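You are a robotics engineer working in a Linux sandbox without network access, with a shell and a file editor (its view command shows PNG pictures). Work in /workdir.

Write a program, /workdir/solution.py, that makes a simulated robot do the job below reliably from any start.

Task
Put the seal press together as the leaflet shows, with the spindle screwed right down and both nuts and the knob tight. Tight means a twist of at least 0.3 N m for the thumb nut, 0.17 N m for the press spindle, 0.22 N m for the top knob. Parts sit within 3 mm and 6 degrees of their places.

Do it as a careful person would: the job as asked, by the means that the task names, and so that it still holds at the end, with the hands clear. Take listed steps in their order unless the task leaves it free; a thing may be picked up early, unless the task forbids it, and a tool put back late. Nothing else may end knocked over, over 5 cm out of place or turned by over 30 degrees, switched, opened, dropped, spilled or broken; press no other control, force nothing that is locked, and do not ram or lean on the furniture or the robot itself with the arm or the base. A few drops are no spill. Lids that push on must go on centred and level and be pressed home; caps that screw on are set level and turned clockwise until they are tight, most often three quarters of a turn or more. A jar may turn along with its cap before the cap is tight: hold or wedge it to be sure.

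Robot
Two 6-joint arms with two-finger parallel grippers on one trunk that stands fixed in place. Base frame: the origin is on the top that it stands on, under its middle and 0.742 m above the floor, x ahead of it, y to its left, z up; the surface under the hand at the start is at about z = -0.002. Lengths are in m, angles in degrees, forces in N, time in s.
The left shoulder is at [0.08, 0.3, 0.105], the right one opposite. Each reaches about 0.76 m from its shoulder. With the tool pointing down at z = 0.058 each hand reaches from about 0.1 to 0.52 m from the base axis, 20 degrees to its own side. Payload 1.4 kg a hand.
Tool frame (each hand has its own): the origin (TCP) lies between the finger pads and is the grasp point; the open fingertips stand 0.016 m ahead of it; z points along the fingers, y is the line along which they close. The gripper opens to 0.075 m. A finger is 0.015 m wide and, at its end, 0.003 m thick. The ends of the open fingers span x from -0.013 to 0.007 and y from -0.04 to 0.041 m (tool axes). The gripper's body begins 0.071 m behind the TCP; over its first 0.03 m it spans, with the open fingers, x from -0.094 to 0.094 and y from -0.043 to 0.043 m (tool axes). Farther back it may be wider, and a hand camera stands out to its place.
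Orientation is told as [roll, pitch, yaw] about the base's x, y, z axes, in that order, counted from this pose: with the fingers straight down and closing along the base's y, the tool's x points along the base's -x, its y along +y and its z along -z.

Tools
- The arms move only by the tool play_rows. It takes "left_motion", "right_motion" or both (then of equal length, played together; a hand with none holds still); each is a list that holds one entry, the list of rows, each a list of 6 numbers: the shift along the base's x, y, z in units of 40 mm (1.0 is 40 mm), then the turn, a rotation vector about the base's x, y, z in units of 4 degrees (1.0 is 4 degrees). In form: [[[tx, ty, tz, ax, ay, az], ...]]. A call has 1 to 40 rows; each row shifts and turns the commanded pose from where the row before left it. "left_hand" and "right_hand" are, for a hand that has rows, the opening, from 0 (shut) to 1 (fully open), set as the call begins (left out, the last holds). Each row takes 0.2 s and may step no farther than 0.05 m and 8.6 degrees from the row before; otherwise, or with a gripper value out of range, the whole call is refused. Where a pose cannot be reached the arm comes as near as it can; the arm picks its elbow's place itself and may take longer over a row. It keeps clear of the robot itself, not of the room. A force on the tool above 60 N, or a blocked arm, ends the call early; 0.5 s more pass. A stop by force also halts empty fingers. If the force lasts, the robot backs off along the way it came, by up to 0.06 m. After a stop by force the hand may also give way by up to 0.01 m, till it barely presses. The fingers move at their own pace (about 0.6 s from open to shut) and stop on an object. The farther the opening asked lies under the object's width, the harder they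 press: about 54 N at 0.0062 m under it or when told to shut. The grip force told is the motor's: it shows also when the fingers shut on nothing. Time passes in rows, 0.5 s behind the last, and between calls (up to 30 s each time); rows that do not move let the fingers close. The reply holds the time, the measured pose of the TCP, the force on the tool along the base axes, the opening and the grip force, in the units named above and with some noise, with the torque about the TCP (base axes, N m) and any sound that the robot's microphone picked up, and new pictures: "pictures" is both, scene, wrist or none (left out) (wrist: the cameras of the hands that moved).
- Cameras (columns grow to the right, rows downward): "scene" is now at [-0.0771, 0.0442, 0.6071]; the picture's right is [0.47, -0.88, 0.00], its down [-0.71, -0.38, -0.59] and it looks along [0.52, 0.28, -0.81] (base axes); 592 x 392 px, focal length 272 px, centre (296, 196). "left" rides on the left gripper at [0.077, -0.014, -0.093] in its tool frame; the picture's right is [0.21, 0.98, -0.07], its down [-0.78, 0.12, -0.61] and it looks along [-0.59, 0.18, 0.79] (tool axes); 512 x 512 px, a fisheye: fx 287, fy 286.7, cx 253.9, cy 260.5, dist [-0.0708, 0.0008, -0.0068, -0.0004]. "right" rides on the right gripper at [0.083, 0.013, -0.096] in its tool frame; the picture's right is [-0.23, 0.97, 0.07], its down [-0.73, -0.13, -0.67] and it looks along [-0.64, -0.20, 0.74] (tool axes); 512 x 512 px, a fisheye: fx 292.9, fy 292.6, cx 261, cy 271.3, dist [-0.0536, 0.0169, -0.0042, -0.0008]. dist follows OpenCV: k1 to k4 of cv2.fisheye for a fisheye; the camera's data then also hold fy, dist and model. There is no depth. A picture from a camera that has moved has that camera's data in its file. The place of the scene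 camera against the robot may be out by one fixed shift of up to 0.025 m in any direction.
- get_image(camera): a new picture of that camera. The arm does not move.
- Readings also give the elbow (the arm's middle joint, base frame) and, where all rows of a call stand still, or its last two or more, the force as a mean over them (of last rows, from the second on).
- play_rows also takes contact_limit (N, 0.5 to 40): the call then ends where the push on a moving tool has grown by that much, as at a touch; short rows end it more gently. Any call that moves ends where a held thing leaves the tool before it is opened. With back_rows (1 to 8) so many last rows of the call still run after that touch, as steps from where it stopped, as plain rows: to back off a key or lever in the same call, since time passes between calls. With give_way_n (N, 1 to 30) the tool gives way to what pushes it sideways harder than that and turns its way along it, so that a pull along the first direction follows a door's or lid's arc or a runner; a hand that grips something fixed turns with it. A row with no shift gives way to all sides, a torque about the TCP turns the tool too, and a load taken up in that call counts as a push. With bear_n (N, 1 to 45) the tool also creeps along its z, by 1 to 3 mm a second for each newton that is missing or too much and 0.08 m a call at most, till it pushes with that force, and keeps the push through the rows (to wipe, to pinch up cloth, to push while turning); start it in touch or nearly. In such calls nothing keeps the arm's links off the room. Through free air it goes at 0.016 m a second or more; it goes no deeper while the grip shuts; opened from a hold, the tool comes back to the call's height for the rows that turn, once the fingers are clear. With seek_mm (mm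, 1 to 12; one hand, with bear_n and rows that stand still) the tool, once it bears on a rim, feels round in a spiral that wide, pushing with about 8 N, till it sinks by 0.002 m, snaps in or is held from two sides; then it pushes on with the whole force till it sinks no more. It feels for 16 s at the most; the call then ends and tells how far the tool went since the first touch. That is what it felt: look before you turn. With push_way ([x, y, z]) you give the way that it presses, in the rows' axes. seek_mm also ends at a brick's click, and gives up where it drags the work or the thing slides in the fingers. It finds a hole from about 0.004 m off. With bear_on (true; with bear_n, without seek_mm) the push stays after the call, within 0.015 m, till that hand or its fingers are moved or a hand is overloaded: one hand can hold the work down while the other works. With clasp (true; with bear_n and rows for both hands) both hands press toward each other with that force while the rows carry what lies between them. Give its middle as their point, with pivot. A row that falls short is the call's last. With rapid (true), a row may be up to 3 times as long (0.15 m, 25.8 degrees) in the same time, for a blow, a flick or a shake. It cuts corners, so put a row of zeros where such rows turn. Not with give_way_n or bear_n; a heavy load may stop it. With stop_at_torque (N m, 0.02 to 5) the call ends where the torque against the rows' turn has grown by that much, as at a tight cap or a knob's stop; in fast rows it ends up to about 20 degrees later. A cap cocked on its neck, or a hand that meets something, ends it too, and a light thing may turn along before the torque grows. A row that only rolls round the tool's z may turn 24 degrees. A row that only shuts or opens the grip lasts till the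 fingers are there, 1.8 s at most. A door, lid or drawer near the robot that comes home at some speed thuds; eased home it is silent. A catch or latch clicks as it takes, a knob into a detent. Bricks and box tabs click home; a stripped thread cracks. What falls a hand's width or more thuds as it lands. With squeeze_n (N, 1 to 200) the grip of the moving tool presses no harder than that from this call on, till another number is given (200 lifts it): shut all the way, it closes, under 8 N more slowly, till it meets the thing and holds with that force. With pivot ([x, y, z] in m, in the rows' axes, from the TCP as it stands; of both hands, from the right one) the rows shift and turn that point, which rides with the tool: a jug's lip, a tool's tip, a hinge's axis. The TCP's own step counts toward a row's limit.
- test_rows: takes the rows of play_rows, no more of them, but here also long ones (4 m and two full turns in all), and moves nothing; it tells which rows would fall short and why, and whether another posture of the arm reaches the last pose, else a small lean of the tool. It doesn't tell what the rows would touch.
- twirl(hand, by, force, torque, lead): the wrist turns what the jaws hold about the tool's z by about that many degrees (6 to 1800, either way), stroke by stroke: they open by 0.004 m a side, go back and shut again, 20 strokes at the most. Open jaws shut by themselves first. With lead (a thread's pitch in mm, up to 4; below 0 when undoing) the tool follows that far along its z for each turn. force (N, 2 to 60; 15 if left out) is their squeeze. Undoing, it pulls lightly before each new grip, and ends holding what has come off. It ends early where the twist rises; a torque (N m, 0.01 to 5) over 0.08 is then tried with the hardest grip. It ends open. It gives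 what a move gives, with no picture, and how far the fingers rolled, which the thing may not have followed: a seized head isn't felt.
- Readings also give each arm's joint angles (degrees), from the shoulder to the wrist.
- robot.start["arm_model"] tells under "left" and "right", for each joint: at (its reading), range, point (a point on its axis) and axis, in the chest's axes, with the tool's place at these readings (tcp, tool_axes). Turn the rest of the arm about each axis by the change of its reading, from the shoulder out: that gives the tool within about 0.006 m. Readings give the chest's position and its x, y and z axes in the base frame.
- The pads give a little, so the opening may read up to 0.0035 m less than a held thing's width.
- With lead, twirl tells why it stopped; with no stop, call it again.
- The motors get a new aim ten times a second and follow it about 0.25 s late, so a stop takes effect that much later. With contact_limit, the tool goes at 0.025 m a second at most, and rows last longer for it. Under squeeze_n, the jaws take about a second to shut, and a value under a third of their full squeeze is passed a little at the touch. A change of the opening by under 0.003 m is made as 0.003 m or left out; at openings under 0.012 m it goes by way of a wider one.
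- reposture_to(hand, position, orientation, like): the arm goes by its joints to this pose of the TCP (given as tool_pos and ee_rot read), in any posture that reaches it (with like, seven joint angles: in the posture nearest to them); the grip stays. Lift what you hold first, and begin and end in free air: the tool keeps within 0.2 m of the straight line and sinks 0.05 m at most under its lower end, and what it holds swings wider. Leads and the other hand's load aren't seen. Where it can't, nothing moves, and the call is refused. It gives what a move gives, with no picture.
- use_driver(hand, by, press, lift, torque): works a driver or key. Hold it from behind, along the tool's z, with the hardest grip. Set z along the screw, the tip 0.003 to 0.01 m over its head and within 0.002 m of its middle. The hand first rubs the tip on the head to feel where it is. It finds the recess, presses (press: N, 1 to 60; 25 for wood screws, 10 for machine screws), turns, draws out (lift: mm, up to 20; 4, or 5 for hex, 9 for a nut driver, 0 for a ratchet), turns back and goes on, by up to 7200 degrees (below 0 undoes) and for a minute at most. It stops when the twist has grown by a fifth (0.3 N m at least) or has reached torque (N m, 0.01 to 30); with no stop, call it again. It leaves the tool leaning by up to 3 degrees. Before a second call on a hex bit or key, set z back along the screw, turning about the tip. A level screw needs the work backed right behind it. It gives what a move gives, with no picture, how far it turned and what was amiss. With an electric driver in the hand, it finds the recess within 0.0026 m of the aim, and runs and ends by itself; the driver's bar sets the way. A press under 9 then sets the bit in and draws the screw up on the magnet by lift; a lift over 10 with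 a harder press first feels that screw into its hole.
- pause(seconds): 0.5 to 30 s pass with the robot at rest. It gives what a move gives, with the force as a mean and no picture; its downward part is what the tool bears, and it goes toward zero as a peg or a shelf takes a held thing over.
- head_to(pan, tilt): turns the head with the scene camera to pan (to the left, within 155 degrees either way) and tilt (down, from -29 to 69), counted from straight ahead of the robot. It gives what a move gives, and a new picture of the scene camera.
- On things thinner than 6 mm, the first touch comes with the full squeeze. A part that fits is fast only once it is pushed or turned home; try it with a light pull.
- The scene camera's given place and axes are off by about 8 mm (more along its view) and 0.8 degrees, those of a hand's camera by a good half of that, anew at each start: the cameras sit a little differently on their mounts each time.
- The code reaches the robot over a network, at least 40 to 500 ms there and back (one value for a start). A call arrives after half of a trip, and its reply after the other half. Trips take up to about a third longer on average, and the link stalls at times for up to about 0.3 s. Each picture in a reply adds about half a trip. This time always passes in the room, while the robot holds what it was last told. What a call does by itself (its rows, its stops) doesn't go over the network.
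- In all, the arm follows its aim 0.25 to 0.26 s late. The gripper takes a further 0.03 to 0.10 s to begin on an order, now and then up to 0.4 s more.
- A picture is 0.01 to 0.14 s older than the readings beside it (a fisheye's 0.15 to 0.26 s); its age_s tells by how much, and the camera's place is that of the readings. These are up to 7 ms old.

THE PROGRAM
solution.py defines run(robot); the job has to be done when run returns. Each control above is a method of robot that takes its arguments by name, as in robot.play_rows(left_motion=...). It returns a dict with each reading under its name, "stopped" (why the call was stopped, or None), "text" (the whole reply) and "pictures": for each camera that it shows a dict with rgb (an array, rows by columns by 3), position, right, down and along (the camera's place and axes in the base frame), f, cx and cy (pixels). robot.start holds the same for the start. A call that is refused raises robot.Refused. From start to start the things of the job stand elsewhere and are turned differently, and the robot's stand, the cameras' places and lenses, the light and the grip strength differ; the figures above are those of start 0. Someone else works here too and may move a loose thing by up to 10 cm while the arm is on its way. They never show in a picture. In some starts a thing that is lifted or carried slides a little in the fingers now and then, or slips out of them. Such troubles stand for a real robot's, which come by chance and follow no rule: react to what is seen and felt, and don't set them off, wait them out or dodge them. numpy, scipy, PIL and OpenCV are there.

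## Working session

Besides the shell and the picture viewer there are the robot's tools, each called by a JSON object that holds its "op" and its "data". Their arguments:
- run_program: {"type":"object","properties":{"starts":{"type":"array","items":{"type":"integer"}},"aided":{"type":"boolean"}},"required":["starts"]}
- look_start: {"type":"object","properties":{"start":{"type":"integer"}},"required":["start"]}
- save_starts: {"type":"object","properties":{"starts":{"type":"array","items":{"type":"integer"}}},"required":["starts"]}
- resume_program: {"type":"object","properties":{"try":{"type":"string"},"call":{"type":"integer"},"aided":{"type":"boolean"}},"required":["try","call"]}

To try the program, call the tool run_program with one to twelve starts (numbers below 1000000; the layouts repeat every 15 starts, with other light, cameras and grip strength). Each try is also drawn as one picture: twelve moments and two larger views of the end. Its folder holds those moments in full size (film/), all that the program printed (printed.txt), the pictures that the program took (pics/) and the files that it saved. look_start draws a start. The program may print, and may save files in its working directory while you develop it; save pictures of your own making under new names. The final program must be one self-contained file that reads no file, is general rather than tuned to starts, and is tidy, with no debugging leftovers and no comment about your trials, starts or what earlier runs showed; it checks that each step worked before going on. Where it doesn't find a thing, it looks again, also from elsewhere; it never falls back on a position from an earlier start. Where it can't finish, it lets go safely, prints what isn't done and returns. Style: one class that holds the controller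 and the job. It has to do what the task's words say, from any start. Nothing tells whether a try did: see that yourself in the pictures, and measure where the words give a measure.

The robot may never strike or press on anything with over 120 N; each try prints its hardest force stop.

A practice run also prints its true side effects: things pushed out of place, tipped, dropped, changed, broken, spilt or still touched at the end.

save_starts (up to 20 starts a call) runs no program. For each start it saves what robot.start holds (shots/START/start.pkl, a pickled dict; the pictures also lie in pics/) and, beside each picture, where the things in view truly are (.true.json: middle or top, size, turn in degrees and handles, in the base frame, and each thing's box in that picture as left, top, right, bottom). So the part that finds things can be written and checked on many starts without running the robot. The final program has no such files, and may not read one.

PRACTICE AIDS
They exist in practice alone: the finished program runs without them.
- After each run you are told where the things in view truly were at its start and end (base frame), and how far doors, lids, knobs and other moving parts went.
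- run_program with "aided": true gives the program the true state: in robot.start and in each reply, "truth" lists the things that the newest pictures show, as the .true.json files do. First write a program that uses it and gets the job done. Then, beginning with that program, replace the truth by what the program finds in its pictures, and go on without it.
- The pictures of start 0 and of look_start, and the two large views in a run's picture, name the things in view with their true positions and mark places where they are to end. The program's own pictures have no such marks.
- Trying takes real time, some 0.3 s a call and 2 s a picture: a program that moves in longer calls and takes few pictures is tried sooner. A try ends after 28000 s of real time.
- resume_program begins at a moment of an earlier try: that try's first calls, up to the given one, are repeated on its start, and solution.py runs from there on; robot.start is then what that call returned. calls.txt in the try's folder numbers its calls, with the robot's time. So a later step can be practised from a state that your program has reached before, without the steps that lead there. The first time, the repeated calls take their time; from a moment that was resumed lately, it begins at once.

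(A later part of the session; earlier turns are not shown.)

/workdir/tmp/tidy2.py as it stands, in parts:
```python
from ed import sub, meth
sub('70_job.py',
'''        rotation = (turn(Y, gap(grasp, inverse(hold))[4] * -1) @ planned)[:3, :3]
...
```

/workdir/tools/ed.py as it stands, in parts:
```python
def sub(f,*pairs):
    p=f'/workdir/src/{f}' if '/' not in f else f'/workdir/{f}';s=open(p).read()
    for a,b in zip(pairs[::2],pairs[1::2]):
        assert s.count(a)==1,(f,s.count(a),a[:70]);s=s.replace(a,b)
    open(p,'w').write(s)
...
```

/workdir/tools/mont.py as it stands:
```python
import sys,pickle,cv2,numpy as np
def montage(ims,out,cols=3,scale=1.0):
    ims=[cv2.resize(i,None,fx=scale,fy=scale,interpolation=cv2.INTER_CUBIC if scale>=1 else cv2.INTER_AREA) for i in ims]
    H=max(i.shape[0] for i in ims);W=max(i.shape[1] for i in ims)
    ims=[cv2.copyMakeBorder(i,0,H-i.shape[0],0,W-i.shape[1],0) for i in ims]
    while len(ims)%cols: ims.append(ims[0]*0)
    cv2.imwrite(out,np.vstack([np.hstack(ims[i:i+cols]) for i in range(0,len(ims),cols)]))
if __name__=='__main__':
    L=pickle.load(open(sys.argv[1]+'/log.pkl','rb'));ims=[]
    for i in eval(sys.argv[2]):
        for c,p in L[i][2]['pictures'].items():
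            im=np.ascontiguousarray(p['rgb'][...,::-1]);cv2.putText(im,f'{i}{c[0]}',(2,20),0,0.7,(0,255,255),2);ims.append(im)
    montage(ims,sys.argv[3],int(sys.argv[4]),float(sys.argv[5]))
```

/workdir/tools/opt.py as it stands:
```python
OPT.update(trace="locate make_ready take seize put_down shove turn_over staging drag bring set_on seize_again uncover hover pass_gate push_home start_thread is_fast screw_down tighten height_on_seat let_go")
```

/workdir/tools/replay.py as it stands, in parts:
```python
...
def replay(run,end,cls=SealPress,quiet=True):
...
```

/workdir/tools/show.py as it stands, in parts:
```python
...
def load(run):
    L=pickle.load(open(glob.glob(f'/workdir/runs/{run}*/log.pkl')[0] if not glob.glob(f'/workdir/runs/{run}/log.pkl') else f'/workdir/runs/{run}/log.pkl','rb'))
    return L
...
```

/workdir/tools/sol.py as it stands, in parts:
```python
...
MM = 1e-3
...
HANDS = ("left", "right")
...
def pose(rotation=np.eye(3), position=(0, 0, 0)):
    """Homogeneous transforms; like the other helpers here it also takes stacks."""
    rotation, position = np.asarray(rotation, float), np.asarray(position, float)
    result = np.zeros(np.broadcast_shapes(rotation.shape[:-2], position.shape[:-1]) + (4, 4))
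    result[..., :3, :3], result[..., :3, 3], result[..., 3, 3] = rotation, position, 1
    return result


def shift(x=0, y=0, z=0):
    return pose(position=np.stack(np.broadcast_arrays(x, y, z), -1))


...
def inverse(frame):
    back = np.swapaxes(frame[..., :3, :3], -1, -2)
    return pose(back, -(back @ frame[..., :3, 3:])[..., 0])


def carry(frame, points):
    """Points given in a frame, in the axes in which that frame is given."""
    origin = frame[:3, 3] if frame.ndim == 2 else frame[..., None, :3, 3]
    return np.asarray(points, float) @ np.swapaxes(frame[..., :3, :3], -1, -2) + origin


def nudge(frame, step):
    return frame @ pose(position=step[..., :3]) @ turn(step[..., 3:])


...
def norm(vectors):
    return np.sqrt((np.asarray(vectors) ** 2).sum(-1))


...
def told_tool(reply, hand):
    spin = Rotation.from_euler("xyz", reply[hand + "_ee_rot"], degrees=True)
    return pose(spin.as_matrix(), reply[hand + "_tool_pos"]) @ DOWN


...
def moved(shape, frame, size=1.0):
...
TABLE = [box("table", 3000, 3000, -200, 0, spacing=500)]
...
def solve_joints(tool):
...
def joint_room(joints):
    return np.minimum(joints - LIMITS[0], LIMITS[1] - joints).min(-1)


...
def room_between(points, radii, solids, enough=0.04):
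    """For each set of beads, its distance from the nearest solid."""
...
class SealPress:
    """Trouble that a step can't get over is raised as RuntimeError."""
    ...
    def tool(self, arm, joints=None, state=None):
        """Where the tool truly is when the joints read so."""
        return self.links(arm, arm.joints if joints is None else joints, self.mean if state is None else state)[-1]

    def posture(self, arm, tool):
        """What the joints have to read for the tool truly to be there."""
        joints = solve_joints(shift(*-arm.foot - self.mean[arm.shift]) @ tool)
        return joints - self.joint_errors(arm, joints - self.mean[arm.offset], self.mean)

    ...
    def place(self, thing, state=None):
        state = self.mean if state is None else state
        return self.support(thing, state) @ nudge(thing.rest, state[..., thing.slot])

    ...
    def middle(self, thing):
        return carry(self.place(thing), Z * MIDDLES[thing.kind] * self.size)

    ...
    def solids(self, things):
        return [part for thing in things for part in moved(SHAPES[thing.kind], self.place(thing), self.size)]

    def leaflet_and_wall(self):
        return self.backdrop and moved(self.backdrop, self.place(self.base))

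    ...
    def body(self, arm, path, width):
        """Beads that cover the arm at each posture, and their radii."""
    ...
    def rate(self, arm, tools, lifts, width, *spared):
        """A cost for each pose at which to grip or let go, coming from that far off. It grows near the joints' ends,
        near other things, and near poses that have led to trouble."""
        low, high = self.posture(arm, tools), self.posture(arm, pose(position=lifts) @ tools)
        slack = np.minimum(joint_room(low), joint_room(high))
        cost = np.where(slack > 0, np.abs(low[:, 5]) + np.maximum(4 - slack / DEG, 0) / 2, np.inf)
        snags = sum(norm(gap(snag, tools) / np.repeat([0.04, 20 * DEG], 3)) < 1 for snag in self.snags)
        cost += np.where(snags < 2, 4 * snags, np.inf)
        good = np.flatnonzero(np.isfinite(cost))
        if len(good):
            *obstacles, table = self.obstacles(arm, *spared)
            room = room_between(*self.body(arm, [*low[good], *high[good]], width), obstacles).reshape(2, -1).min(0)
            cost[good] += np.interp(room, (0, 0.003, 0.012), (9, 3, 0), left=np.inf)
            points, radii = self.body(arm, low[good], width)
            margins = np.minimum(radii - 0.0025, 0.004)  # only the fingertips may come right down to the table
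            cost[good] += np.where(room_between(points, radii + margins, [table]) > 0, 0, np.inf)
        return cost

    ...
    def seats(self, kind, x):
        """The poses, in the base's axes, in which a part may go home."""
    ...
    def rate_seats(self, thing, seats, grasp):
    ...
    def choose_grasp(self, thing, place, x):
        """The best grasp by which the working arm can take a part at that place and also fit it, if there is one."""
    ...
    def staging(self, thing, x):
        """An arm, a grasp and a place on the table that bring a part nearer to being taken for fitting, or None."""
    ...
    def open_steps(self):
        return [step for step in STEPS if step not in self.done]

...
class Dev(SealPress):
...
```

```bash
cd /workdir/tools && cat replay.py | head -40; cat > lf1.py <<'E'
import sys,pickle,glob,numpy as np
import sol
from sol import *
sys.modules['solution']=sol
run=sys.argv[1]
L=pickle.load(open(f'/workdir/runs/{run}/log.pkl','rb'))
job=Dev.__new__(Dev); job.__dict__.update(pickle.load(open(glob.glob(f'/workdir/runs/{run}/mark_{int(sys.argv[2]):04d}*')[0],'rb'))[1]); job.reply=L[0][2]
print([t for t in L[0][2]['truth'] if t['name']=='leaflet'])
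B=job.place(job.base)
lf=job.leaflet_and_wall()[0]; print((lf.corners/MM).round())
arm=job.worker
for i in eval(sys.argv[3]):
    r=L[i][2]; job.reply=r
    print(i,L[i][0],r[arm.hand+'_force'],r[arm.hand+'_ft_torque'],r[arm.hand+'_tool_pos'],r[arm.hand+'_ee_rot'],r[arm.hand+'_joint angles'])
E
OMP_NUM_THREADS=1 python lf1.py 052_start166 628 "list(range(617,625))+list(range(636,644))"; grep -n "def call" -A22 ../src/50_core.py; grep -n "def obstacles" -B12 -A28 ../src/50_core.py;  grep -n "def close_in" -A22 ../src/50_core.py; grep -n "def leaflet_face" -A6 ../src/*.py
```

```text
# replays a logged run from its last mark before a call; stops when that call has returned
from sol import *
from show import load,rgb
class Stop(BaseException):pass
class Tape:
    class Refused(Exception):pass
    def __init__(s,L,i,end):s.L,s.i,s.end,s.start,s.worst=L,i,end,L[0][2],0
    def go(s,**k):
        if s.i>=s.end:raise Stop
        s.i+=1;n,a,r=s.L[s.i];r=dict(r,fits=[])
        for h in HANDS:
            if h+'_motion' in k:
                x,y=np.array(k[h+'_motion']),np.array(a.get(h+'_motion',[]));s.worst=max(s.worst,np.abs(x-y).max() if x.shape==y.shape else 99)
        for p in r['pictures'].values():rgb(p)
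        return r
    play_rows=head_to=go
_L={}
def replay(run,end,cls=SealPress,quiet=True):
    if run not in _L:_L.clear();_L[run]=load(run)
    f=max(f for f in glob.glob(f'/workdir/runs/{run}/mark_*.pkl') if int(f.split('_')[-2])<end);i=int(f.split('_')[-2])
    j=cls.__new__(cls);j.__dict__.update(pickle.load(open(f,'rb'))[1]);j.done=set(j.done)
    j.robot=Tape(_L[run],i,end);j.reply=_L[run][i][2]
    try:
        while j.open_steps():j.step(*j.open_steps()[0])
    except Stop:pass
    return j
class AtLoad(SealPress):
    def sight_load(s,arm,p):
        if s.robot.i>=s.robot.end:s.pic=p;s.arm=arm;raise Stop
        super().sight_load(arm,p)
[{'name': 'leaflet', 'centre': [0.59, 0.079, 0.141], 'size': [0.451, 0.207, 0.285], 'yaw': -45.0, 'tilt': 0, 'foot_top_z': [-0.001, 0.284]}]
[[ 355.  172.   -2.]
 [ 355.  172.    5.]
 [ 472.  288.  288.]
 [ 504.  320.   -2.]
 [ 678. -154.   -2.]
 [ 678. -154.    5.]
 [ 795.  -37.  288.]
 [ 828.   -5.   -2.]]
617 play_rows [-6.1, -1.5, -0.9] [-0.04, 0.05, -0.07] [0.508, -0.1078, 0.0527] [1.3, -14.9, 27.1] [22.8, 48.3, 0.0, 52.0, 65.0, 87.6, -4.2]
618 play_rows [-4.1, -1.2, 0.1] [-0.03, 0.03, -0.03] [0.5097, -0.1066, 0.0416] [1.8, -15.1, 27.7] [22.6, 48.5, 0.0, 54.1, 62.5, 86.8, -4.9]
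619 play_rows [2.3, 2.1, 2.4] [-0.03, 0.05, -0.01] [0.5106, -0.1064, 0.0409] [1.7, -15.3, 28.2] [22.7, 48.5, 0.0, 54.4, 62.1, 86.8, -5.3]
620 play_rows [-0.9, -1.4, 0.9] [0.03, 0.09, 0.0] [0.5093, -0.1048, 0.0349] [1.5, -15.2, 28.5] [23.0, 48.6, 0.0, 55.5, 61.0, 87.1, -5.3]
621 play_rows [11.6, 4.2, 15.3] [-1.03, 2.61, 0.0] [0.5083, -0.1027, 0.0296] [1.5, -15.3, 28.2] [23.2, 48.4, 0.0, 57.0, 59.5, 87.2, -4.8]
622 play_rows [2.5, 1.4, -1.6] [-0.01, -0.04, -0.03] [0.5104, -0.1048, 0.0344] [1.7, -15.7, 27.8] [22.8, 48.1, 0.0, 56.5, 59.8, 87.0, -4.8]
623 play_rows [6.3, 2.7, 1.0] [-0.02, -0.01, 0.0] [0.5079, -0.1058, 0.0365] [1.7, -15.1, 27.8] [22.9, 48.1, 0.0, 56.0, 61.0, 87.0, -4.7]
624 play_rows [1.4, 2.1, 0.2] [0.02, -0.09, -0.02] [0.5109, -0.1047, 0.0439] [1.7, -15.9, 27.8] [22.8, 48.0, 0.0, 54.5, 61.8, 87.0, -4.8]
636 play_rows [-5.3, -3.1, -0.2] [-0.04, 0.01, -0.01] [0.5071, -0.1059, 0.0518] [1.1, -14.7, 27.8] [23.1, 48.4, 0.0, 51.9, 65.1, 87.8, -4.5]
637 play_rows [-6.7, -2.0, -0.4] [-0.02, 0.07, -0.04] [0.5073, -0.1058, 0.0518] [1.0, -14.8, 27.8] [23.1, 48.4, 0.0, 51.9, 65.0, 87.8, -4.5]
638 play_rows [4.8, 1.9, 1.5] [-0.04, 0.03, -0.03] [0.5071, -0.1055, 0.0402] [1.4, -14.9, 28.3] [23.0, 48.2, 0.0, 54.9, 62.2, 87.2, -5.1]
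639 play_rows [5.4, 1.3, 1.8] [-0.06, 0.02, -0.09] [0.5078, -0.1049, 0.04] [1.4, -15.1, 28.4] [23.0, 48.2, 0.0, 54.9, 62.0, 87.2, -5.2]
640 play_rows [-0.5, -0.5, 1.4] [-0.02, 0.04, 0.02] [0.5091, -0.104, 0.0348] [1.3, -15.2, 28.4] [23.1, 48.5, 0.0, 55.8, 60.7, 87.3, -5.1]
641 play_rows [1.2, 1.0, 8.1] [-0.33, 1.08, 0.1] [0.5102, -0.1024, 0.029] [1.3, -15.3, 28.2] [23.2, 48.9, 0.0, 56.3, 59.6, 87.4, -4.8]
642 play_rows [2.9, 0.7, 1.9] [-0.04, 0.13, 0.0] [0.5105, -0.1026, 0.0303] [1.4, -15.5, 28.2] [23.2, 48.7, 0.0, 56.2, 59.7, 87.3, -4.8]
643 play_rows [-2.5, -1.2, -1.2] [0.05, -0.02, -0.01] [0.5119, -0.1018, 0.0341] [1.2, -15.9, 28.1] [23.3, 48.7, 0.0, 55.5, 60.0, 87.5, -4.7]
265:    def call(self, name, **arguments):
266-        try:
267-            self.reply = getattr(self.robot, name)(**arguments)
268-        except self.robot.Refused as refusal:
269-            raise RuntimeError(f"the robot refused a call ({refusal})") from refusal
270-        for arm in self.arms:
271-            joints = solve_joints(shift(*-arm.foot) @ told_tool(self.reply, arm.hand)) - PLAY * arm.side
272-            if norm(joints - arm.joints) > 0.1 * DEG:
273-                self.forget(arm.drift, [0.12 * DEG] * 6, 0.85 * np.exp(-norm(joints - arm.joints)))
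274-            arm.joints, arm.width = joints, self.reply[arm.hand + "_grip_width"]
275-
276-    def follow(self, arm, path, opening=None, **options):
277-        """Plays one row for each posture. A joint that turns back is sent across its dead band at once."""
278-        aims = [arm.aim + DEAD_BAND * arm.side]
279-        for joints in path:
280-            arm.side = np.clip(arm.side + (joints - arm.aim) / (0.04 * DEG), -1, 1)
281-            arm.aim = joints
282-            aims.append(joints + DEAD_BAND * arm.side)
283-        tools = skeleton(np.array(aims))[-1]
284-        turns = Rotation.from_matrix((tools[1:] @ inverse(tools[:-1]))[:, :3, :3]).as_rotvec()
285-        rows = []
286-        for row in np.c_[np.diff(tools[:, :3, 3], axis=0) / 0.04, turns / (4 * DEG)]:
287-            count = int(max(norm(row[:3]) / 1.24, norm(row[3:]) / 2.14) / (3 if options.get("rapid") else 1)) + 1
323-        self.follow(arm, [arm.aim], opening, squeeze_n=squeeze)
324-
325-    def body(self, arm, path, width):
326-        """Beads that cover the arm at each posture, and their radii."""
327-        frames = self.links(arm, np.asarray(path), self.mean)
328-        finger_beads = FINGER_BEADS + [0, width / 2, 0, 0]
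329-        lens = nudge(arm.lens, self.mean[arm.mount]) @ shift(z=-0.008)
330-        hand_beads = np.vstack([HAND_BEADS, finger_beads, finger_beads * [1, -1, 1, 1], [*lens[:3, 3], 0.019]])
331-        groups = {**ARM_BEADS, 6: hand_beads}
332-        return (np.concatenate([carry(frames[link], group[:, :3]) for link, group in groups.items()], 1),
333-                np.concatenate([group[:, 3] for group in groups.values()]))
334-
335:    def obstacles(self, arm, *spared):
336-        """The solids that an arm has to keep off while the other is parked; the table is the last."""
337-        things = (thing for thing in self.things if not any(thing is free for free in (arm.held, *spared)))
338-        other = self.other(arm)
339-        return [*self.furniture, *self.leaflet_and_wall(), *self.limbs(other, other.parking), *self.solids(things),
340-                *moved(TABLE, shift(z=self.table_height))]
341-
342-    def other(self, arm):
343-        return self.arms[arm is self.arms[0]]
344-
345-    def clearance(self, arm, path, obstacles, width=None):
346-        points, radii = self.body(arm, path, arm.width if width is None else width)
347-        if arm.held:
348-            load = np.vstack([part.points[::9] for part in self.solids([arm.held])])
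349-            load = carry(self.tool(arm, np.asarray(path)) @ inverse(self.tool(arm)), load)
350-            points, radii = np.concatenate([points, load], 1), np.pad(radii, (0, load.shape[1]))
351-        return room_between(points, radii, obstacles)
352-
353-    def travel(self, arm, goal, opening=None):
354-        """Goes to a posture by the shortest of some ways that keeps well clear of everything."""
355-        if goal is not arm.parking:
356-            self.park(self.other(arm))
357-        start, obstacles, width = arm.aim, self.obstacles(arm), max(arm.width, opening or 0)
358-        routes = [[start, goal]]
359-        swings = (np.pi, 70 * DEG) if max(abs(start[0]), abs(goal[0])) > 70 * DEG else (np.pi,)  # round the neck
360-        for limits in product((0.24, 0.3, 0.36, 0.42), (0.5, 0.36, 0.27, 0.18), swings):
361-            first, second = hoist(start, *limits), hoist(goal, *limits)
362-            routes += [[start, *stops, goal] for stops in ([first], [second], [first, second])
363-                       if joint_room(np.array(stops)).min() > -DEG]
316:    def close_in(self, arm, goal):
317-        self.glide(arm, self.line(arm, goal, 0.13), rows=2)
318-
319-    def move_by(self, arm, way):
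320-        self.glide(arm, self.line(arm, shift(*way) @ self.tool(arm)))
321-
322-    def grip(self, arm, opening, squeeze=200):
323-        self.follow(arm, [arm.aim], opening, squeeze_n=squeeze)
324-
325-    def body(self, arm, path, width):
326-        """Beads that cover the arm at each posture, and their radii."""
327-        frames = self.links(arm, np.asarray(path), self.mean)
328-        finger_beads = FINGER_BEADS + [0, width / 2, 0, 0]
329-        lens = nudge(arm.lens, self.mean[arm.mount]) @ shift(z=-0.008)
330-        hand_beads = np.vstack([HAND_BEADS, finger_beads, finger_beads * [1, -1, 1, 1], [*lens[:3, 3], 0.019]])
331-        groups = {**ARM_BEADS, 6: hand_beads}
332-        return (np.concatenate([carry(frames[link], group[:, :3]) for link, group in groups.items()], 1),
333-                np.concatenate([group[:, 3] for group in groups.values()]))
334-
335-    def obstacles(self, arm, *spared):
336-        """The solids that an arm has to keep off while the other is parked; the table is the last."""
337-        things = (thing for thing in self.things if not any(thing is free for free in (arm.held, *spared)))
338-        other = self.other(arm)
../src/35_detect.py:52:def leaflet_face(across, up):
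../src/35_detect.py-53-    """Points of a leaflet of width 1, from the middle of its front edge."""
../src/35_detect.py-54-    return np.stack([across, 0.36 * up, 0.015 + 0.617 * up], -1)
../src/35_detect.py-55-
../src/35_detect.py-56-
../src/35_detect.py-57-def find_leaflet(picture, frame):
../src/35_detect.py-58-    """Pose and width of the leaflet, a sheet with print up to its edges that stands behind that frame and faces it."""
```

```bash
cd /workdir/tools && cat > lf2.py <<'E'
import sys
import sol
sys.modules['solution']=sol
from replay import *
run=sys.argv[1]
for end in eval(sys.argv[2]):
    j=replay(run,end); arm=j.worker
    pts,rad=j.body(arm,[arm.joints],arm.width)
    out=[]
    for t in j.things:
        if t.kind=='spindle' : continue
        S=j.solids([t])
        r=room_between(pts[0][:,None],rad[:,None],S)
        out.append((round(r.min()/MM,1),t.kind,int(r.argmin()),len(r)))
    print(end,j.robot.worst,j.reply[arm.hand+'_force'],sorted(out)[:3])
    lens=j.tool(arm)@nudge(arm.lens,j.mean[arm.mount])
    for t in j.things:
        if t.fitted:
            P=np.vstack([p.points for p in j.solids([t])]); Q=carry(inverse(lens),P); d=norm(Q-[0,0,-.008])
            if d.min()<0.04: print('   ',t.kind,'nearest in lens frame',(Q[d.argmin()]/MM).round(1),round(d.min()/MM,1),'tool frame',(carry(inverse(j.tool(arm)),P[d.argmin()])/MM).round(1))
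print((arm.lens).round(3))
E
OMP_NUM_THREADS=1 OPENBLAS_NUM_THREADS=1 python lf2.py 052_start166 "[620,621,640,641]"; python - <<'E'
import cv2,glob
from mont import montage
ims=[]
for f,(x,y) in (('/workdir/runs/052_start166/film/11*',(0,0)),):
    im=cv2.imread(glob.glob(f)[0]); print(im.shape)
E
grep -h "TROUBLE.*met something" /workdir/runs/04[0-9]_*/dev.txt /workdir/runs/05*/dev.txt | cut -d'!' -f4 | sort | uniq -c; grep -c "TROUBLE.*met something" /workdir/runs/04[0-9]_*/dev.txt | grep -v ':0'; ls -d /workdir/runs/04[0-9]_*/dev.txt | wc -l
```

```text
620 0 [-0.9, -1.4, 0.9] [(np.float64(-2.2), 'bridge', 130, 131), (np.float64(13.6), 'plate', 130, 131), (np.float64(34.8), 'nut', 130, 131)]
    bridge nearest in lens frame [-10.5 -10.4 -17.2] 17.4 tool frame [ 94.7   5.5 -99. ]
621 0 [11.6, 4.2, 15.3] [(np.float64(-1.0), 'bridge', 130, 131), (np.float64(8.6), 'plate', 130, 131), (np.float64(37.5), 'nut', 130, 131)]
    bridge nearest in lens frame [-11.   -6.5 -20.7] 18.0 tool frame [  94.6    5.  -104.3]
    plate nearest in lens frame [-10.3 -34.1  -0.3] 36.4 tool frame [ 99.3   6.8 -70.3]
640 0 [-0.5, -0.5, 1.4] [(np.float64(-2.0), 'bridge', 130, 131), (np.float64(13.3), 'plate', 130, 131), (np.float64(35.5), 'nut', 130, 131)]
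    bridge nearest in lens frame [ -9.2 -10.8 -18.3] 17.6 tool frame [ 95.5   7.  -99.6]
Trouble: the fingers met something at the spindle.
641 0 [1.2, 1.0, 8.1] [(np.float64(0.0), 'bridge', 130, 131), (np.float64(7.3), 'plate', 130, 131), (np.float64(37.0), 'nut', 130, 131)]
    bridge nearest in lens frame [-10.6  -6.3 -22.6] 19.1 tool frame [  95.7    5.7 -105.8]
    plate nearest in lens frame [ -9.8 -33.9  -2.1] 35.8 tool frame [100.3   7.6 -71.8]
[[-0.27 -0.68 -0.69  0.08]
 [ 0.96 -0.18 -0.2   0.01]
 [ 0.01 -0.71  0.7  -0.1 ]
 [ 0.    0.    0.    1.  ]]
(400, 640, 3)
      1  TROUBLE the fingers met something at the nut @ fit>take>seize>reach_for
      5  TROUBLE the fingers met something at the sleeve @ fit>take>seize>reach_for
      2  TROUBLE the fingers met something at the spindle @ fit>prepare>make_ready>take>seize>reach_for
      1  TROUBLE the left arm met something @ fit>set_on>start_thread>hover>settle>glide
      1  TROUBLE the right arm met something @ fit>prepare>make_ready>take>seize>reach_for>close_in>glide
      2  TROUBLE the right arm met something @ fit>prepare>make_ready>turn_over>move_by>glide
/workdir/runs/042_start89/dev.txt:2
/workdir/runs/042_start91/dev.txt:1
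/workdir/runs/043_start113/dev.txt:2
/workdir/runs/046_start134/dev.txt:2
/workdir/runs/048_start149/dev.txt:3
53
```

```bash
cd /workdir/tools && cat > lf3.py <<'E'
import sys,re
import sol
sys.modules['solution']=sol
from replay import *
for d in sorted(glob.glob('/workdir/runs/04[0-9]_*/dev.txt')+glob.glob('/workdir/runs/05*/dev.txt')):
    run=d.split('/')[-2]; ev=[(int(l[1:].split()[0]),l.split('TROUBLE')[1].strip()) for l in open(d) if 'TROUBLE' in l and 'met something' in l]
    if not ev: continue
    L=load(run)
    for i,txt in ev:
        fs=[f for f in glob.glob(f'/workdir/runs/{run}/mark_*.pkl') if int(f.split('_')[-2])>=i]
        j=SealPress.__new__(SealPress); j.__dict__.update(pickle.load(open(min(fs),'rb'))[1])
        print(run,i,txt[:90])
        for n in (i-2,i-1,i):
            hand=[h for h in HANDS if h+'_motion' in L[n][1]][0]; arm=j.arms[HANDS.index(hand)]; r=L[n][2]
            q=solve_joints(shift(*-arm.foot)@told_tool(r,hand)); pts,rad=j.body(arm,[q],r[hand+'_grip_width']); out=[]
            for name,S in [(t.kind,j.solids([t])) for t in j.things]+[('leaflet',j.leaflet_and_wall()),('furn',j.furniture),('table',moved(TABLE,shift(z=j.table_height)))]:
                x=room_between(pts[0][:,None],rad[:,None],S); out.append((float(round(x.min()/MM,1)),name,int(x.argmin())))
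            print('    ',r[hand+'_force'],r[hand+'_ft_torque'],r[hand+'_tool_pos'],sorted(out)[:2])
E
OMP_NUM_THREADS=1 OPENBLAS_NUM_THREADS=1 python lf3.py 2>&1 | cut -c1-190
```

```text
042_start89 157 the fingers met something at the sleeve @ fit>take>seize>reach_for
     [0.5, 0.7, 2.2] [0.05, 0.05, 0.02] [0.0446, -0.1195, 0.2184] [(37.4, 'furn', 0), (40.0, 'base', 0)]
     [-0.7, 1.1, 1.8] [0.04, 0.05, 0.02] [0.0446, -0.1195, 0.2184] [(37.4, 'furn', 0), (40.0, 'base', 0)]
     [-0.6, 0.5, 1.9] [0.03, 0.07, 0.06] [0.0446, -0.1195, 0.2183] [(37.4, 'furn', 0), (40.0, 'base', 0)]
042_start89 506 the fingers met something at the nut @ fit>take>seize>reach_for
     [0.0, 1.7, 0.6] [0.02, -0.03, -0.03] [0.0485, 0.1028, 0.0445] [(15.2, 'furn', 130), (17.2, 'nut', 87)]
     [-1.5, 1.2, 0.6] [0.03, -0.02, 0.02] [0.0485, 0.1028, 0.0445] [(15.2, 'furn', 130), (17.2, 'nut', 87)]
     [-1.0, 1.1, -0.2] [0.04, -0.03, 0.02] [0.0485, 0.1028, 0.0445] [(15.2, 'furn', 130), (17.2, 'nut', 87)]
042_start91 624 the fingers met something at the spindle @ fit>prepare>make_ready>take>seize>reach_for
     [0.6, 0.3, 0.9] [0.02, 0.07, -0.03] [0.5085, -0.1064, 0.0371] [(-0.7, 'bridge', 130), (6.5, 'spindle', 32)]
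     [8.9, 4.0, 10.2] [-0.73, 1.64, -0.08] [0.508, -0.1059, 0.0298] [(-0.7, 'bridge', 130), (6.6, 'spindle', 87)]
     [10.5, 5.2, 14.9] [-1.14, 2.46, -0.12] [0.5083, -0.1056, 0.029] [(-0.4, 'bridge', 130), (6.5, 'spindle', 87)]
043_start113 1106 the right arm met something @ fit>prepare>make_ready>turn_over>move_by>glide
     [-3.6, -1.6, -1.1] [0.06, -0.03, -0.02] [0.3908, -0.2886, 0.0122] [(2.0, 'table', 32), (3.7, 'bridge', 10)]
     [-7.4, -20.3, -9.1] [-0.02, -0.58, 1.2] [0.3977, -0.2777, 0.0426] [(-1.2, 'bridge', 30), (6.1, 'nut', 30)]
     [3.8, 1.8, -0.9] [0.01, 0.03, 0.03] [0.3901, -0.2821, 0.0323] [(-1.8, 'bridge', 30), (9.0, 'plate', 130)]
043_start113 1135 the right arm met something @ fit>prepare>make_ready>turn_over>move_by>glide
     [-0.2, -1.8, -1.8] [0.11, -0.1, 0.13] [0.3917, -0.2891, 0.0113] [(-4.9, 'fly arm', 87), (0.9, 'table', 38)]
     [2.7, -22.3, -15.1] [-0.19, -0.97, 2.05] [0.4092, -0.2831, 0.0415] [(-0.6, 'plate', 130), (1.5, 'bridge', 130)]
     [0.1, -11.7, -0.6] [0.29, -0.03, 0.32] [0.4034, -0.2876, 0.0309] [(2.8, 'plate', 130), (4.8, 'fly arm', 32)]
046_start134 152 the fingers met something at the sleeve @ fit>take>seize>reach_for
     [1.2, 4.0, -2.9] [-0.02, 0.07, -0.01] [0.0448, -0.1198, 0.2068] [(39.7, 'furn', 0), (40.0, 'base', 0)]
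     [1.0, 4.5, -2.6] [-0.04, 0.04, -0.01] [0.0448, -0.1198, 0.2068] [(39.7, 'furn', 0), (40.0, 'base', 0)]
     [-0.6, 4.1, -1.8] [-0.05, 0.02, 0.01] [0.0448, -0.1198, 0.2068] [(39.7, 'furn', 0), (40.0, 'base', 0)]
046_start134 1062 the left arm met something @ fit>set_on>start_thread>hover>settle>glide
     [-2.0, -1.9, 2.8] [0.24, 0.12, -0.06] [0.3129, 0.1432, 0.1718] [(18.4, 'spindle', 81), (21.6, 'fly arm', 38)]
     [0.2, 0.3, 22.3] [0.3, 0.4, -0.11] [0.3127, 0.1433, 0.1705] [(17.1, 'spindle', 81), (20.0, 'fly arm', 38)]
     [-3.0, 2.8, 2.2] [-0.1, 0.0, -0.02] [0.3117, 0.1412, 0.1716] [(17.6, 'spindle', 32), (21.1, 'fly arm', 38)]
048_start149 203 the fingers met something at the sleeve @ fit>take>seize>reach_for
     [0.3, 1.9, 2.0] [0.1, 0.01, -0.01] [0.1618, -0.1011, 0.056] [(7.9, 'furn', 130), (13.9, 'sleeve', 81)]
     [0.7, 1.0, 1.4] [0.05, -0.02, -0.03] [0.1618, -0.1011, 0.056] [(7.9, 'furn', 130), (13.9, 'sleeve', 81)]
     [0.1, 1.4, 1.6] [0.05, -0.02, 0.05] [0.1618, -0.1011, 0.056] [(7.9, 'furn', 130), (13.9, 'sleeve', 81)]
048_start149 221 the fingers met something at the sleeve @ fit>take>seize>reach_for
     [-0.1, -0.2, 1.7] [0.03, 0.02, 0.05] [0.1607, -0.0963, 0.0558] [(9.0, 'furn', 130), (12.7, 'sleeve', 81)]
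     [-1.3, 0.0, 1.9] [0.07, 0.01, 0.05] [0.1607, -0.0963, 0.0558] [(9.0, 'furn', 130), (12.7, 'sleeve', 81)]
     [-0.1, -0.1, 2.4] [0.08, 0.02, 0.06] [0.1607, -0.0963, 0.0558] [(9.0, 'furn', 130), (12.7, 'sleeve', 81)]
048_start149 291 the fingers met something at the sleeve @ fit>take>seize>reach_for
     [0.3, -0.3, 1.5] [0.03, 0.01, -0.01] [0.0655, -0.0629, 0.067] [(6.2, 'furn', 16), (19.5, 'sleeve', 32)]
     [-0.6, -0.5, 1.8] [0.05, -0.04, -0.04] [0.0655, -0.0629, 0.067] [(6.2, 'furn', 16), (19.5, 'sleeve', 32)]
     [0.4, -0.5, 1.2] [0.06, 0.01, -0.05] [0.0655, -0.0629, 0.067] [(6.2, 'furn', 16), (19.5, 'sleeve', 32)]
052_start166 622 the right arm met something @ fit>prepare>make_ready>take>seize>reach_for>close_in>glide
     [-0.9, -1.4, 0.9] [0.03, 0.09, 0.0] [0.5093, -0.1048, 0.0349] [(-1.6, 'bridge', 130), (6.4, 'spindle', 81)]
     [11.6, 4.2, 15.3] [-1.03, 2.61, 0.0] [0.5083, -0.1027, 0.0296] [(-0.7, 'bridge', 130), (3.8, 'spindle', 87)]
     [2.5, 1.4, -1.6] [-0.01, -0.04, -0.03] [0.5104, -0.1048, 0.0344] [(-1.1, 'bridge', 130), (6.7, 'spindle', 81)]
052_start166 641 the fingers met something at the spindle @ fit>prepare>make_ready>take>seize>reach_for
     [5.4, 1.3, 1.8] [-0.06, 0.02, -0.09] [0.5078, -0.1049, 0.04] [(-2.5, 'bridge', 130), (7.9, 'spindle', 81)]
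     [-0.5, -0.5, 1.4] [-0.02, 0.04, 0.02] [0.5091, -0.104, 0.0348] [(-1.0, 'bridge', 130), (6.4, 'spindle', 81)]
     [1.2, 1.0, 8.1] [-0.33, 1.08, 0.1] [0.5102, -0.1024, 0.029] [(0.9, 'bridge', 130), (5.2, 'spindle', 87)]
```

```bash
cd /workdir/tools && cat > cmpg.py <<'E'
import sys,time
import sol
sys.modules['solution']=sol
from replay import *
import io,contextlib
res={}
for run in ['052_start166','052_start175']+[d.split('/')[-1] for d in sorted(glob.glob('/workdir/runs/048_start*'))]:
    L=load(run); t0=time.process_time()
    for f in sorted(glob.glob(f'/workdir/runs/{run}/mark_*.pkl')):
        if 'recovered' in f or 'end' in f: continue
        j=SealPress.__new__(SealPress); j.__dict__.update(pickle.load(open(f,'rb'))[1]); j.done=set(j.done); j.reply=L[int(f.split('_')[-2])][2]; j.snags=[]
        kind,x=j.open_steps()[0]
        ts=[t for t in j.things if t.kind==kind and not t.fitted]
        if not ts: continue
        t=min(ts,key=lambda t:norm(j.middle(t)-j.middle(j.base)))
        g=j.choose_grasp(t,j.place(t),x); s=None
        if g is None:
            m=j.staging(t,x); s=m and (m[0].hand,m[1].round(2).tolist(),m[2][:3,3].round(2).tolist())
        res[run,f.split('mark_')[1]]=(None if g is None else g.round(2).tolist(),s, None if g is None else int(j.rate_seats(t,j.seats(kind,x),g).argmin()))
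    print(run,round(time.process_time()-t0,1),end='; ',flush=True)
pickle.dump(res,open(f'/workdir/tmp/{sys.argv[1]}.pkl','wb'))
E
export OMP_NUM_THREADS=1 OPENBLAS_NUM_THREADS=1; python cmpg.py g_old; echo
python - <<'E'
from ed import *
sub('70_job.py','''        low, high = self.posture(arm, tools), self.posture(arm, pose(position=lifts) @ tools)
        slack = np.minimum(joint_room(low), joint_room(high))
''','''        way = np.array([self.posture(arm, pose(position=share * lifts) @ tools) for share in (0, 0.3, 0.6, 1)])
        low, slack = way[0], joint_room(way).min(0)
''','''            room = room_between(*self.body(arm, [*low[good], *high[good]], width), obstacles).reshape(2, -1).min(0)
''','''            room = np.min([room_between(*self.body(arm, postures[good], width), obstacles) for postures in way], 0)
''')
E
cd .. && ./build.sh && cd tools && python cmpg.py g_new; echo; python - <<'E'
import pickle,numpy as np
a,b=[pickle.load(open(f'/workdir/tmp/{n}.pkl','rb')) for n in ('g_old','g_new')]
print(len(a))
def s(v): return ('grasp z',np.array(v[0])[:3,2].tolist(),'seat',v[2]) if v[0] else ('stage',v[1][0],np.array(v[1][1])[:3,2].tolist(),v[1][2]) if v[1] else None
for k in a:
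    if a[k]!=b[k]: print(k,s(a[k]),'->',s(b[k]))
E
```

```text
052_start166 1.7; 052_start175 0.7; 048_start137 1.0; 048_start138 0.7; 048_start140 0.8; 048_start141 0.7; 048_start142 1.5; 048_start143 1.2; 048_start144 1.4; 048_start145 0.7; 048_start146 1.3; 048_start147 1.5; 048_start148 0.9; 048_start149 1.0; 
052_start166 2.3; 052_start175 1.4; 048_start137 1.5; 048_start138 1.2; 048_start140 1.5; 048_start141 1.3; 048_start142 2.1; 048_start143 1.8; 048_start144 1.9; 048_start145 1.4; 048_start146 1.8; 048_start147 2.1; 048_start148 1.5; 048_start149 1.7; 
140
('052_start166', '0588_spindle.pkl') ('stage', 'right', [0.97, -0.0, -0.26], [0.23, -0.02, 0.02]) -> None
('048_start138', '0833_knob.pkl') ('grasp z', [0.16, 0.2, -0.97], 'seat', 19) -> ('grasp z', [-0.13, 0.36, -0.92], 'seat', 15)
('048_start142', '0847_knob.pkl') ('grasp z', [0.33, 0.2, -0.92], 'seat', 19) -> ('grasp z', [0.25, 0.07, -0.97], 'seat', 20)
```

```bash
cd /workdir && awk '{t=$2; if (NR>=128 && NR<=168) printf "%s:%.1f ", $1, t-p; p=t}' runs/051_start175/calls.txt; echo; ls runs/051_start175/pics | grep png | sort -n | sed -n '28,48p' | tr '\n' ' '; echo; for n in 145 153 155 171; do cut -c1-60 runs/051_start175/pics/${n}_left.json; echo; done; ls runs/052_start175/pics | grep png | sort -n | sed -n '28,48p' | tr '\n' ' '; echo; ls runs/052_start175/my | sort -n | sed -n '28,48p' | tr '\n' ' '; grep -nE "seize|MARK" runs/052_start175/dev.txt | cut -c1-200 | sed -n 6,16p
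```

```text
128:2.3 129:1.1 130:1.7 131:1.3 132:1.4 133:1.3 134:1.4 135:1.3 136:1.3 137:1.6 138:1.3 139:1.3 140:1.4 141:1.4 142:1.4 143:1.1 144:5.7 145:1.4 146:1.3 147:1.3 148:1.3 149:1.3 150:1.4 151:1.3 152:1.3 153:1.3 154:1.3 155:1.4 156:1.3 157:1.3 158:1.3 159:1.5 160:1.4 161:1.3 162:1.3 163:1.3 164:1.3 165:1.3 166:1.4 167:1.3 168:1.3 
107_left.png 109_left.png 117_left.png 120_left.png 143_left.png 145_left.png 153_left.png 155_left.png 171_left.png 201_left.png 204_left.png 206_left.png 212_left.png 240_left.png 243_left.png 249_left.png 251_left.png 279_left.png 281_left.png 306_left.png 308_left.png 
{"position": [0.4853, 0.2663, 0.1283], "right": [-0.0389, 0.

{"position": [0.5212, 0.2538, 0.1018], "right": [-0.086, 0.9

{"position": [0.524, 0.2565, 0.0892], "right": [-0.0811, 0.9

{"position": [0.482, 0.2611, 0.1232], "right": [-0.0321, 0.9

112_left.png 115_left.png 117_left.png 119_left.png 127_left.png 129_left.png 155_left.png 157_left.png 168_left.png 171_left.png 177_left.png 195_left.png 197_left.png 203_left.png 205_left.png 215_left.png 242_left.png 244_left.png 269_left.png 271_left.png 277_left.png 
90_left.png 92_left.png 94_left.png 96_left.png 103_left.png 105_left.png 128_left.png 130_left.png 140_left.png 142_left.png 148_left.png 164_left.png 166_left.png 172_left.png 174_left.png 183_left.png 208_left.png 210_left.png 233_left.png 235_left.png 241_left.png 187:[33 91s]  < seize None w 38.6 F [0.3 5.5 1.2] M [-0.04 -0.04 -0.06] tcp [67.9 -84.6 24.2] part [-379.1 -33.5 2.7] tilt [0. 0.2] yaw -45.0 [0.074 -0.082 0.005] yaw -122.0 tilt 0
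227:[77 159s] === MARK sleeve cpu 25 wall 143
247:[79 166s]  > seize left sleeve [-0. -0. 33.1]
250:[88 184s]  < seize None w 24.1 F [2.1 0.9 0.5] M [-0.02 -0.03 -0.06] tcp [166.5 353.7 33.] part [-3.8 207.2 2.4] tilt [0.2 0.] yaw -40.9 [0.169 0.353 0.013] yaw -7.0 tilt 0
283:[128 245s] === MARK sleeve cpu 29 wall 227
302:[130 250s]  > seize left sleeve [-4. 0.1 33.8]
305:[146 277s]  < seize None w 24.4 F [-2.9 0.9 -1.6] M [-0.02 0.02 -0.05] tcp [646.7 265.5 26.1] part [276.9 -194.8 -2.] tilt [-0.5 -0.1] yaw -45.4 [0.655 0.269 0.014] yaw 40.0 tilt 0
355:[208 364s] === MARK plate cpu 35 wall 349
368:[210 368s]  > seize left plate [1. -0. 28.5]
371:[239 410s]  < seize None w 41.8 F [-0.5 1.1 6.4] M [-0.27 0.1 0.0] tcp [515.4 394.9 24.1] part [272.6 -9.6 -1.9] tilt [0.1 -0.2] yaw 112.1 [0.517 0.397 0.013] yaw 158.0 tilt 0
416:[309 506s] === MARK bridge cpu 41 wall 489
```

```bash
cd /workdir && cat > solution.py <<'E'
def run(robot):
    r = robot.start
    print([r[k] for k in ("time", "left_force", "left_ft_torque", "left_tool_pos", "left_ee_rot", "left_grip_width", "left_joint angles")])
    print([l for l in r["text"].split("\n") if ":" not in l or "allow" in l or "short" in l][:4])
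E
```

```text
(no output)
```

{"op": "resume_program", "data": {"try": "051_start175", "call": 132}}

```text
start 175: the program ran to its end; ended at 250 s after 0 calls; force stops 0; side effects: none; picture: runs/053_start175/film.png
truly, at the start (base frame, m): counter die middle [0.096, 0.003, 0.005], turned -123.0 degrees; spring sleeve middle [0.167, 0.353, 0.013], turned -7.0 degrees; spring sleeve middle [0.654, 0.269, 0.013], turned 40.0 degrees; die plate middle [0.517, 0.397, 0.013], turned 158.0 degrees; press bridge middle [0.4, 0.494, 0.007], turned -173.0 degrees; fly arm middle [0.205, -0.097, 0.009], turned 61.0 degrees; thumb nut middle [0.17, 0.127, 0.004], turned 145.0 degrees; thumb nut middle [0.091, 0.115, 0.004], turned -99.0 degrees; press spindle middle [0.316, 0.027, 0.034], turned -170.0 degrees; top knob middle [0.255, 0.252, 0.01], turned 85.0 degrees; spindle block middle [0.316, 0.027, 0.013], turned -156.0 degrees; leaflet middle [0.596, 0.014, 0.139], turned -135.0 degrees
truly, at the end (base frame, m): counter die middle [0.316, 0.211, 0.021], turned -105.0 degrees; spring sleeve middle [0.273, 0.166, 0.035], turned -117.0 degrees; spring sleeve middle [0.654, 0.269, 0.013], turned 40.0 degrees; die plate middle [0.517, 0.397, 0.013], turned 158.0 degrees; press bridge middle [0.4, 0.494, 0.007], turned -173.0 degrees; fly arm middle [0.205, -0.097, 0.009], turned 61.0 degrees; thumb nut middle [0.17, 0.127, 0.004], turned 145.0 degrees; thumb nut middle [0.091, 0.115, 0.004], turned -99.0 degrees; press spindle middle [0.316, 0.027, 0.034], turned -170.0 degrees; top knob middle [0.255, 0.252, 0.01], turned 85.0 degrees; leaflet middle [0.596, 0.014, 0.139], turned -135.0 degrees; spindle block middle [0.316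, 0.027, 0.013], turned -156.0 degrees
[250.0, [-7.2, 1.9, -0.6], [-0.01, 0.01, -0.07], [0.6543, 0.264, 0.0434], [4.1, -33.7, -6.8], 0.051, [4.4, 59.6, 0.0, 37.5, 49.0, 92.8, -2.0]]
["left joints allow a turn about the tool's z of: [120.0, -120.0]"]
```

{"op": "resume_program", "data": {"try": "051_start175", "call": 129}}

```text
start 175: the program ran to its end; ended at 246 s after 0 calls; force stops 0; side effects: none; picture: runs/054_start175/film.png
truly, at the start (base frame, m): counter die middle [0.096, 0.003, 0.005], turned -123.0 degrees; spring sleeve middle [0.167, 0.353, 0.013], turned -7.0 degrees; spring sleeve middle [0.654, 0.269, 0.013], turned 40.0 degrees; die plate middle [0.517, 0.397, 0.013], turned 158.0 degrees; press bridge middle [0.4, 0.494, 0.007], turned -173.0 degrees; fly arm middle [0.205, -0.097, 0.009], turned 61.0 degrees; thumb nut middle [0.17, 0.127, 0.004], turned 145.0 degrees; thumb nut middle [0.091, 0.115, 0.004], turned -99.0 degrees; press spindle middle [0.316, 0.027, 0.034], turned -170.0 degrees; top knob middle [0.255, 0.252, 0.01], turned 85.0 degrees; spindle block middle [0.316, 0.027, 0.013], turned -156.0 degrees; leaflet middle [0.596, 0.014, 0.139], turned -135.0 degrees
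truly, at the end (base frame, m): counter die middle [0.316, 0.211, 0.021], turned -105.0 degrees; spring sleeve middle [0.273, 0.166, 0.035], turned -117.0 degrees; spring sleeve middle [0.654, 0.269, 0.013], turned 40.0 degrees; die plate middle [0.517, 0.397, 0.013], turned 158.0 degrees; press bridge middle [0.4, 0.494, 0.007], turned -173.0 degrees; fly arm middle [0.205, -0.097, 0.009], turned 61.0 degrees; thumb nut middle [0.17, 0.127, 0.004], turned 145.0 degrees; thumb nut middle [0.091, 0.115, 0.004], turned -99.0 degrees; press spindle middle [0.316, 0.027, 0.034], turned -170.0 degrees; top knob middle [0.255, 0.252, 0.01], turned 85.0 degrees; leaflet middle [0.596, 0.014, 0.139], turned -135.0 degrees; spindle block middle [0.316, 0.027, 0.013], turned -156.0 degrees
[245.6, [5.7, 0.9, 1.3], [-0.01, 0.04, -0.08], [0.6414, 0.2659, 0.0543], [3.6, -32.8, -6.8], 0.0389, [4.1, 55.6, 0.0, 42.2, 49.2, 92.1, -2.3]]
["left joints allow a turn about the tool's z of: [120.0, -120.0]"]
```

{"op": "resume_program", "data": {"try": "051_start175", "call": 128}}

```text
start 175: the program ran to its end; ended at 245 s after 0 calls; force stops 0; side effects: none; picture: runs/055_start175/film.png
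truly, at the start (base frame, m): counter die middle [0.096, 0.003, 0.005], turned -123.0 degrees; spring sleeve middle [0.167, 0.353, 0.013], turned -7.0 degrees; spring sleeve middle [0.654, 0.269, 0.013], turned 40.0 degrees; die plate middle [0.517, 0.397, 0.013], turned 158.0 degrees; press bridge middle [0.4, 0.494, 0.007], turned -173.0 degrees; fly arm middle [0.205, -0.097, 0.009], turned 61.0 degrees; thumb nut middle [0.17, 0.127, 0.004], turned 145.0 degrees; thumb nut middle [0.091, 0.115, 0.004], turned -99.0 degrees; press spindle middle [0.316, 0.027, 0.034], turned -170.0 degrees; top knob middle [0.255, 0.252, 0.01], turned 85.0 degrees; spindle block middle [0.316, 0.027, 0.013], turned -156.0 degrees; leaflet middle [0.596, 0.014, 0.139], turned -135.0 degrees
truly, at the end (base frame, m): counter die middle [0.316, 0.211, 0.021], turned -105.0 degrees; spring sleeve middle [0.273, 0.166, 0.035], turned -117.0 degrees; spring sleeve middle [0.654, 0.269, 0.013], turned 40.0 degrees; die plate middle [0.517, 0.397, 0.013], turned 158.0 degrees; press bridge middle [0.4, 0.494, 0.007], turned -173.0 degrees; fly arm middle [0.205, -0.097, 0.009], turned 61.0 degrees; thumb nut middle [0.17, 0.127, 0.004], turned 145.0 degrees; thumb nut middle [0.091, 0.115, 0.004], turned -99.0 degrees; press spindle middle [0.316, 0.027, 0.034], turned -170.0 degrees; top knob middle [0.255, 0.252, 0.01], turned 85.0 degrees; leaflet middle [0.596, 0.014, 0.139], turned -135.0 degrees; spindle block middle [0.316, 0.027, 0.013], turned -156.0 degrees
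[244.5, [5.7, 0.9, 1.3], [0.0, 0.05, -0.04], [0.641, 0.266, 0.0542], [3.6, -32.7, -6.9], 0.0389, [4.1, 55.6, 0.0, 42.2, 49.3, 92.1, -2.3]]
["left joints allow a turn about the tool's z of: [120.0, -120.0]"]
```

{"op": "resume_program", "data": {"try": "051_start175", "call": 131}}

```text
start 175: the program ran to its end; ended at 249 s after 0 calls; force stops 0; side effects: none; picture: runs/056_start175/film.png
truly, at the start (base frame, m): counter die middle [0.096, 0.003, 0.005], turned -123.0 degrees; spring sleeve middle [0.167, 0.353, 0.013], turned -7.0 degrees; spring sleeve middle [0.654, 0.269, 0.013], turned 40.0 degrees; die plate middle [0.517, 0.397, 0.013], turned 158.0 degrees; press bridge middle [0.4, 0.494, 0.007], turned -173.0 degrees; fly arm middle [0.205, -0.097, 0.009], turned 61.0 degrees; thumb nut middle [0.17, 0.127, 0.004], turned 145.0 degrees; thumb nut middle [0.091, 0.115, 0.004], turned -99.0 degrees; press spindle middle [0.316, 0.027, 0.034], turned -170.0 degrees; top knob middle [0.255, 0.252, 0.01], turned 85.0 degrees; spindle block middle [0.316, 0.027, 0.013], turned -156.0 degrees; leaflet middle [0.596, 0.014, 0.139], turned -135.0 degrees
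truly, at the end (base frame, m): counter die middle [0.316, 0.211, 0.021], turned -105.0 degrees; spring sleeve middle [0.273, 0.166, 0.035], turned -117.0 degrees; spring sleeve middle [0.654, 0.269, 0.013], turned 40.0 degrees; die plate middle [0.517, 0.397, 0.013], turned 158.0 degrees; press bridge middle [0.4, 0.494, 0.007], turned -173.0 degrees; fly arm middle [0.205, -0.097, 0.009], turned 61.0 degrees; thumb nut middle [0.17, 0.127, 0.004], turned 145.0 degrees; thumb nut middle [0.091, 0.115, 0.004], turned -99.0 degrees; press spindle middle [0.316, 0.027, 0.034], turned -170.0 degrees; top knob middle [0.255, 0.252, 0.01], turned 85.0 degrees; leaflet middle [0.596, 0.014, 0.139], turned -135.0 degrees; spindle block middle [0.316, 0.027, 0.013], turned -156.0 degrees
[248.6, [-9.0, 2.1, -1.3], [-0.01, -0.01, -0.04], [0.6543, 0.264, 0.0442], [4.1, -33.7, -6.8], 0.0389, [4.4, 59.6, 0.0, 37.5, 49.0, 92.8, -2.0]]
["left joints allow a turn about the tool's z of: [120.0, -120.0]"]
```

```bash
cd /workdir && grep -n "def settle" -A16 src/50_core.py; cd tools; OMP_NUM_THREADS=1 python lf1.py 052_start175 128 "range(138,148)" | tail -10 | cut -c1-200
```

```text
386:    def settle(self, arm, goal, way=-Z):
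387-        """Goes to a pose nearby so that every joint ends ready to move on along way, without slack."""
388-        behind = 0.8 * min(way @ (self.tool(arm) - goal)[:3, 3], 0)
389-        abreast, joints, onward = (self.nearest_posture(arm, shift(*along * way) @ goal) for along in (behind, 0, 0.01))
390-        side = np.where(np.abs(onward - joints) > 0.1 * DEG, np.sign(onward - joints), np.where(arm.side < 0, -1, 1))
391-        back = joints - side * 1.5 * DEAD_BAND
392-        corners = [arm.aim, abreast, back] if behind < -0.008 else [arm.aim, back]
393-        self.glide(arm, np.clip([*spread_rows(corners, 0.2), back, (back + joints) / 2, joints], *LIMITS))
138 play_rows [-1.1, 0.6, 0.9] [-0.05, -0.03, -0.03] [0.6355, 0.265, 0.0761] [3.8, -33.4, -6.5] [4.4, 53.0, 0.0, 42.4, 51.0, 92.7, -1.8]
139 play_rows [-8.6, 1.2, -1.8] [0.02, 0.0, -0.05] [0.6363, 0.2635, 0.0705] [3.9, -33.2, -7.5] [4.5, 53.5, 0.0, 42.6, 50.5, 92.2, -2.6]
140 play_rows [-5.3, 0.4, -1.2] [0.0, 0.07, -0.02] [0.6363, 0.2637, 0.0707] [3.9, -33.2, -7.5] [4.4, 53.5, 0.0, 42.6, 50.6, 92.2, -2.5]
141 play_rows [-8.8, 1.7, -0.9] [0.0, 0.05, -0.04] [0.64, 0.2656, 0.0584] [3.9, -33.1, -7.4] [4.2, 54.6, 0.0, 43.4, 48.8, 92.2, -2.6]
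142 play_rows [-9.7, 1.0, -1.1] [0.0, -0.01, -0.03] [0.6405, 0.2655, 0.0584] [3.9, -33.1, -7.4] [4.2, 54.7, 0.0, 43.2, 48.8, 92.2, -2.6]
143 play_rows [-4.9, 0.3, 0.5] [-0.02, 0.03, -0.06] [0.6426, 0.2651, 0.0507] [3.9, -32.8, -7.4] [4.2, 55.9, 0.0, 42.7, 48.4, 92.2, -2.6]
144 play_rows [-9.4, 1.1, -1.4] [-0.04, 0.03, -0.04] [0.6473, 0.2649, 0.0393] [3.9, -32.8, -7.4] [4.2, 57.7, 0.0, 41.9, 47.5, 92.2, -2.6]
145 play_rows [-7.4, 1.1, -0.4] [0.03, 0.04, -0.04] [0.6492, 0.2649, 0.0365] [3.9, -32.9, -7.4] [4.2, 58.3, 0.0, 41.4, 47.3, 92.2, -2.6]
146 play_rows [-2.9, 0.9, -1.6] [-0.02, 0.02, -0.05] [0.65, 0.2647, 0.0356] [4.4, -33.1, -7.3] [4.4, 58.3, 0.0, 41.7, 46.8, 92.8, -2.4]
147 play_rows [1.5, 0.2, -1.4] [-0.02, -0.01, -0.05] [0.6368, 0.2651, 0.0654] [4.7, -32.9, -7.1] [4.6, 53.9, 0.0, 43.1, 49.9, 93.4, -2.1]
```

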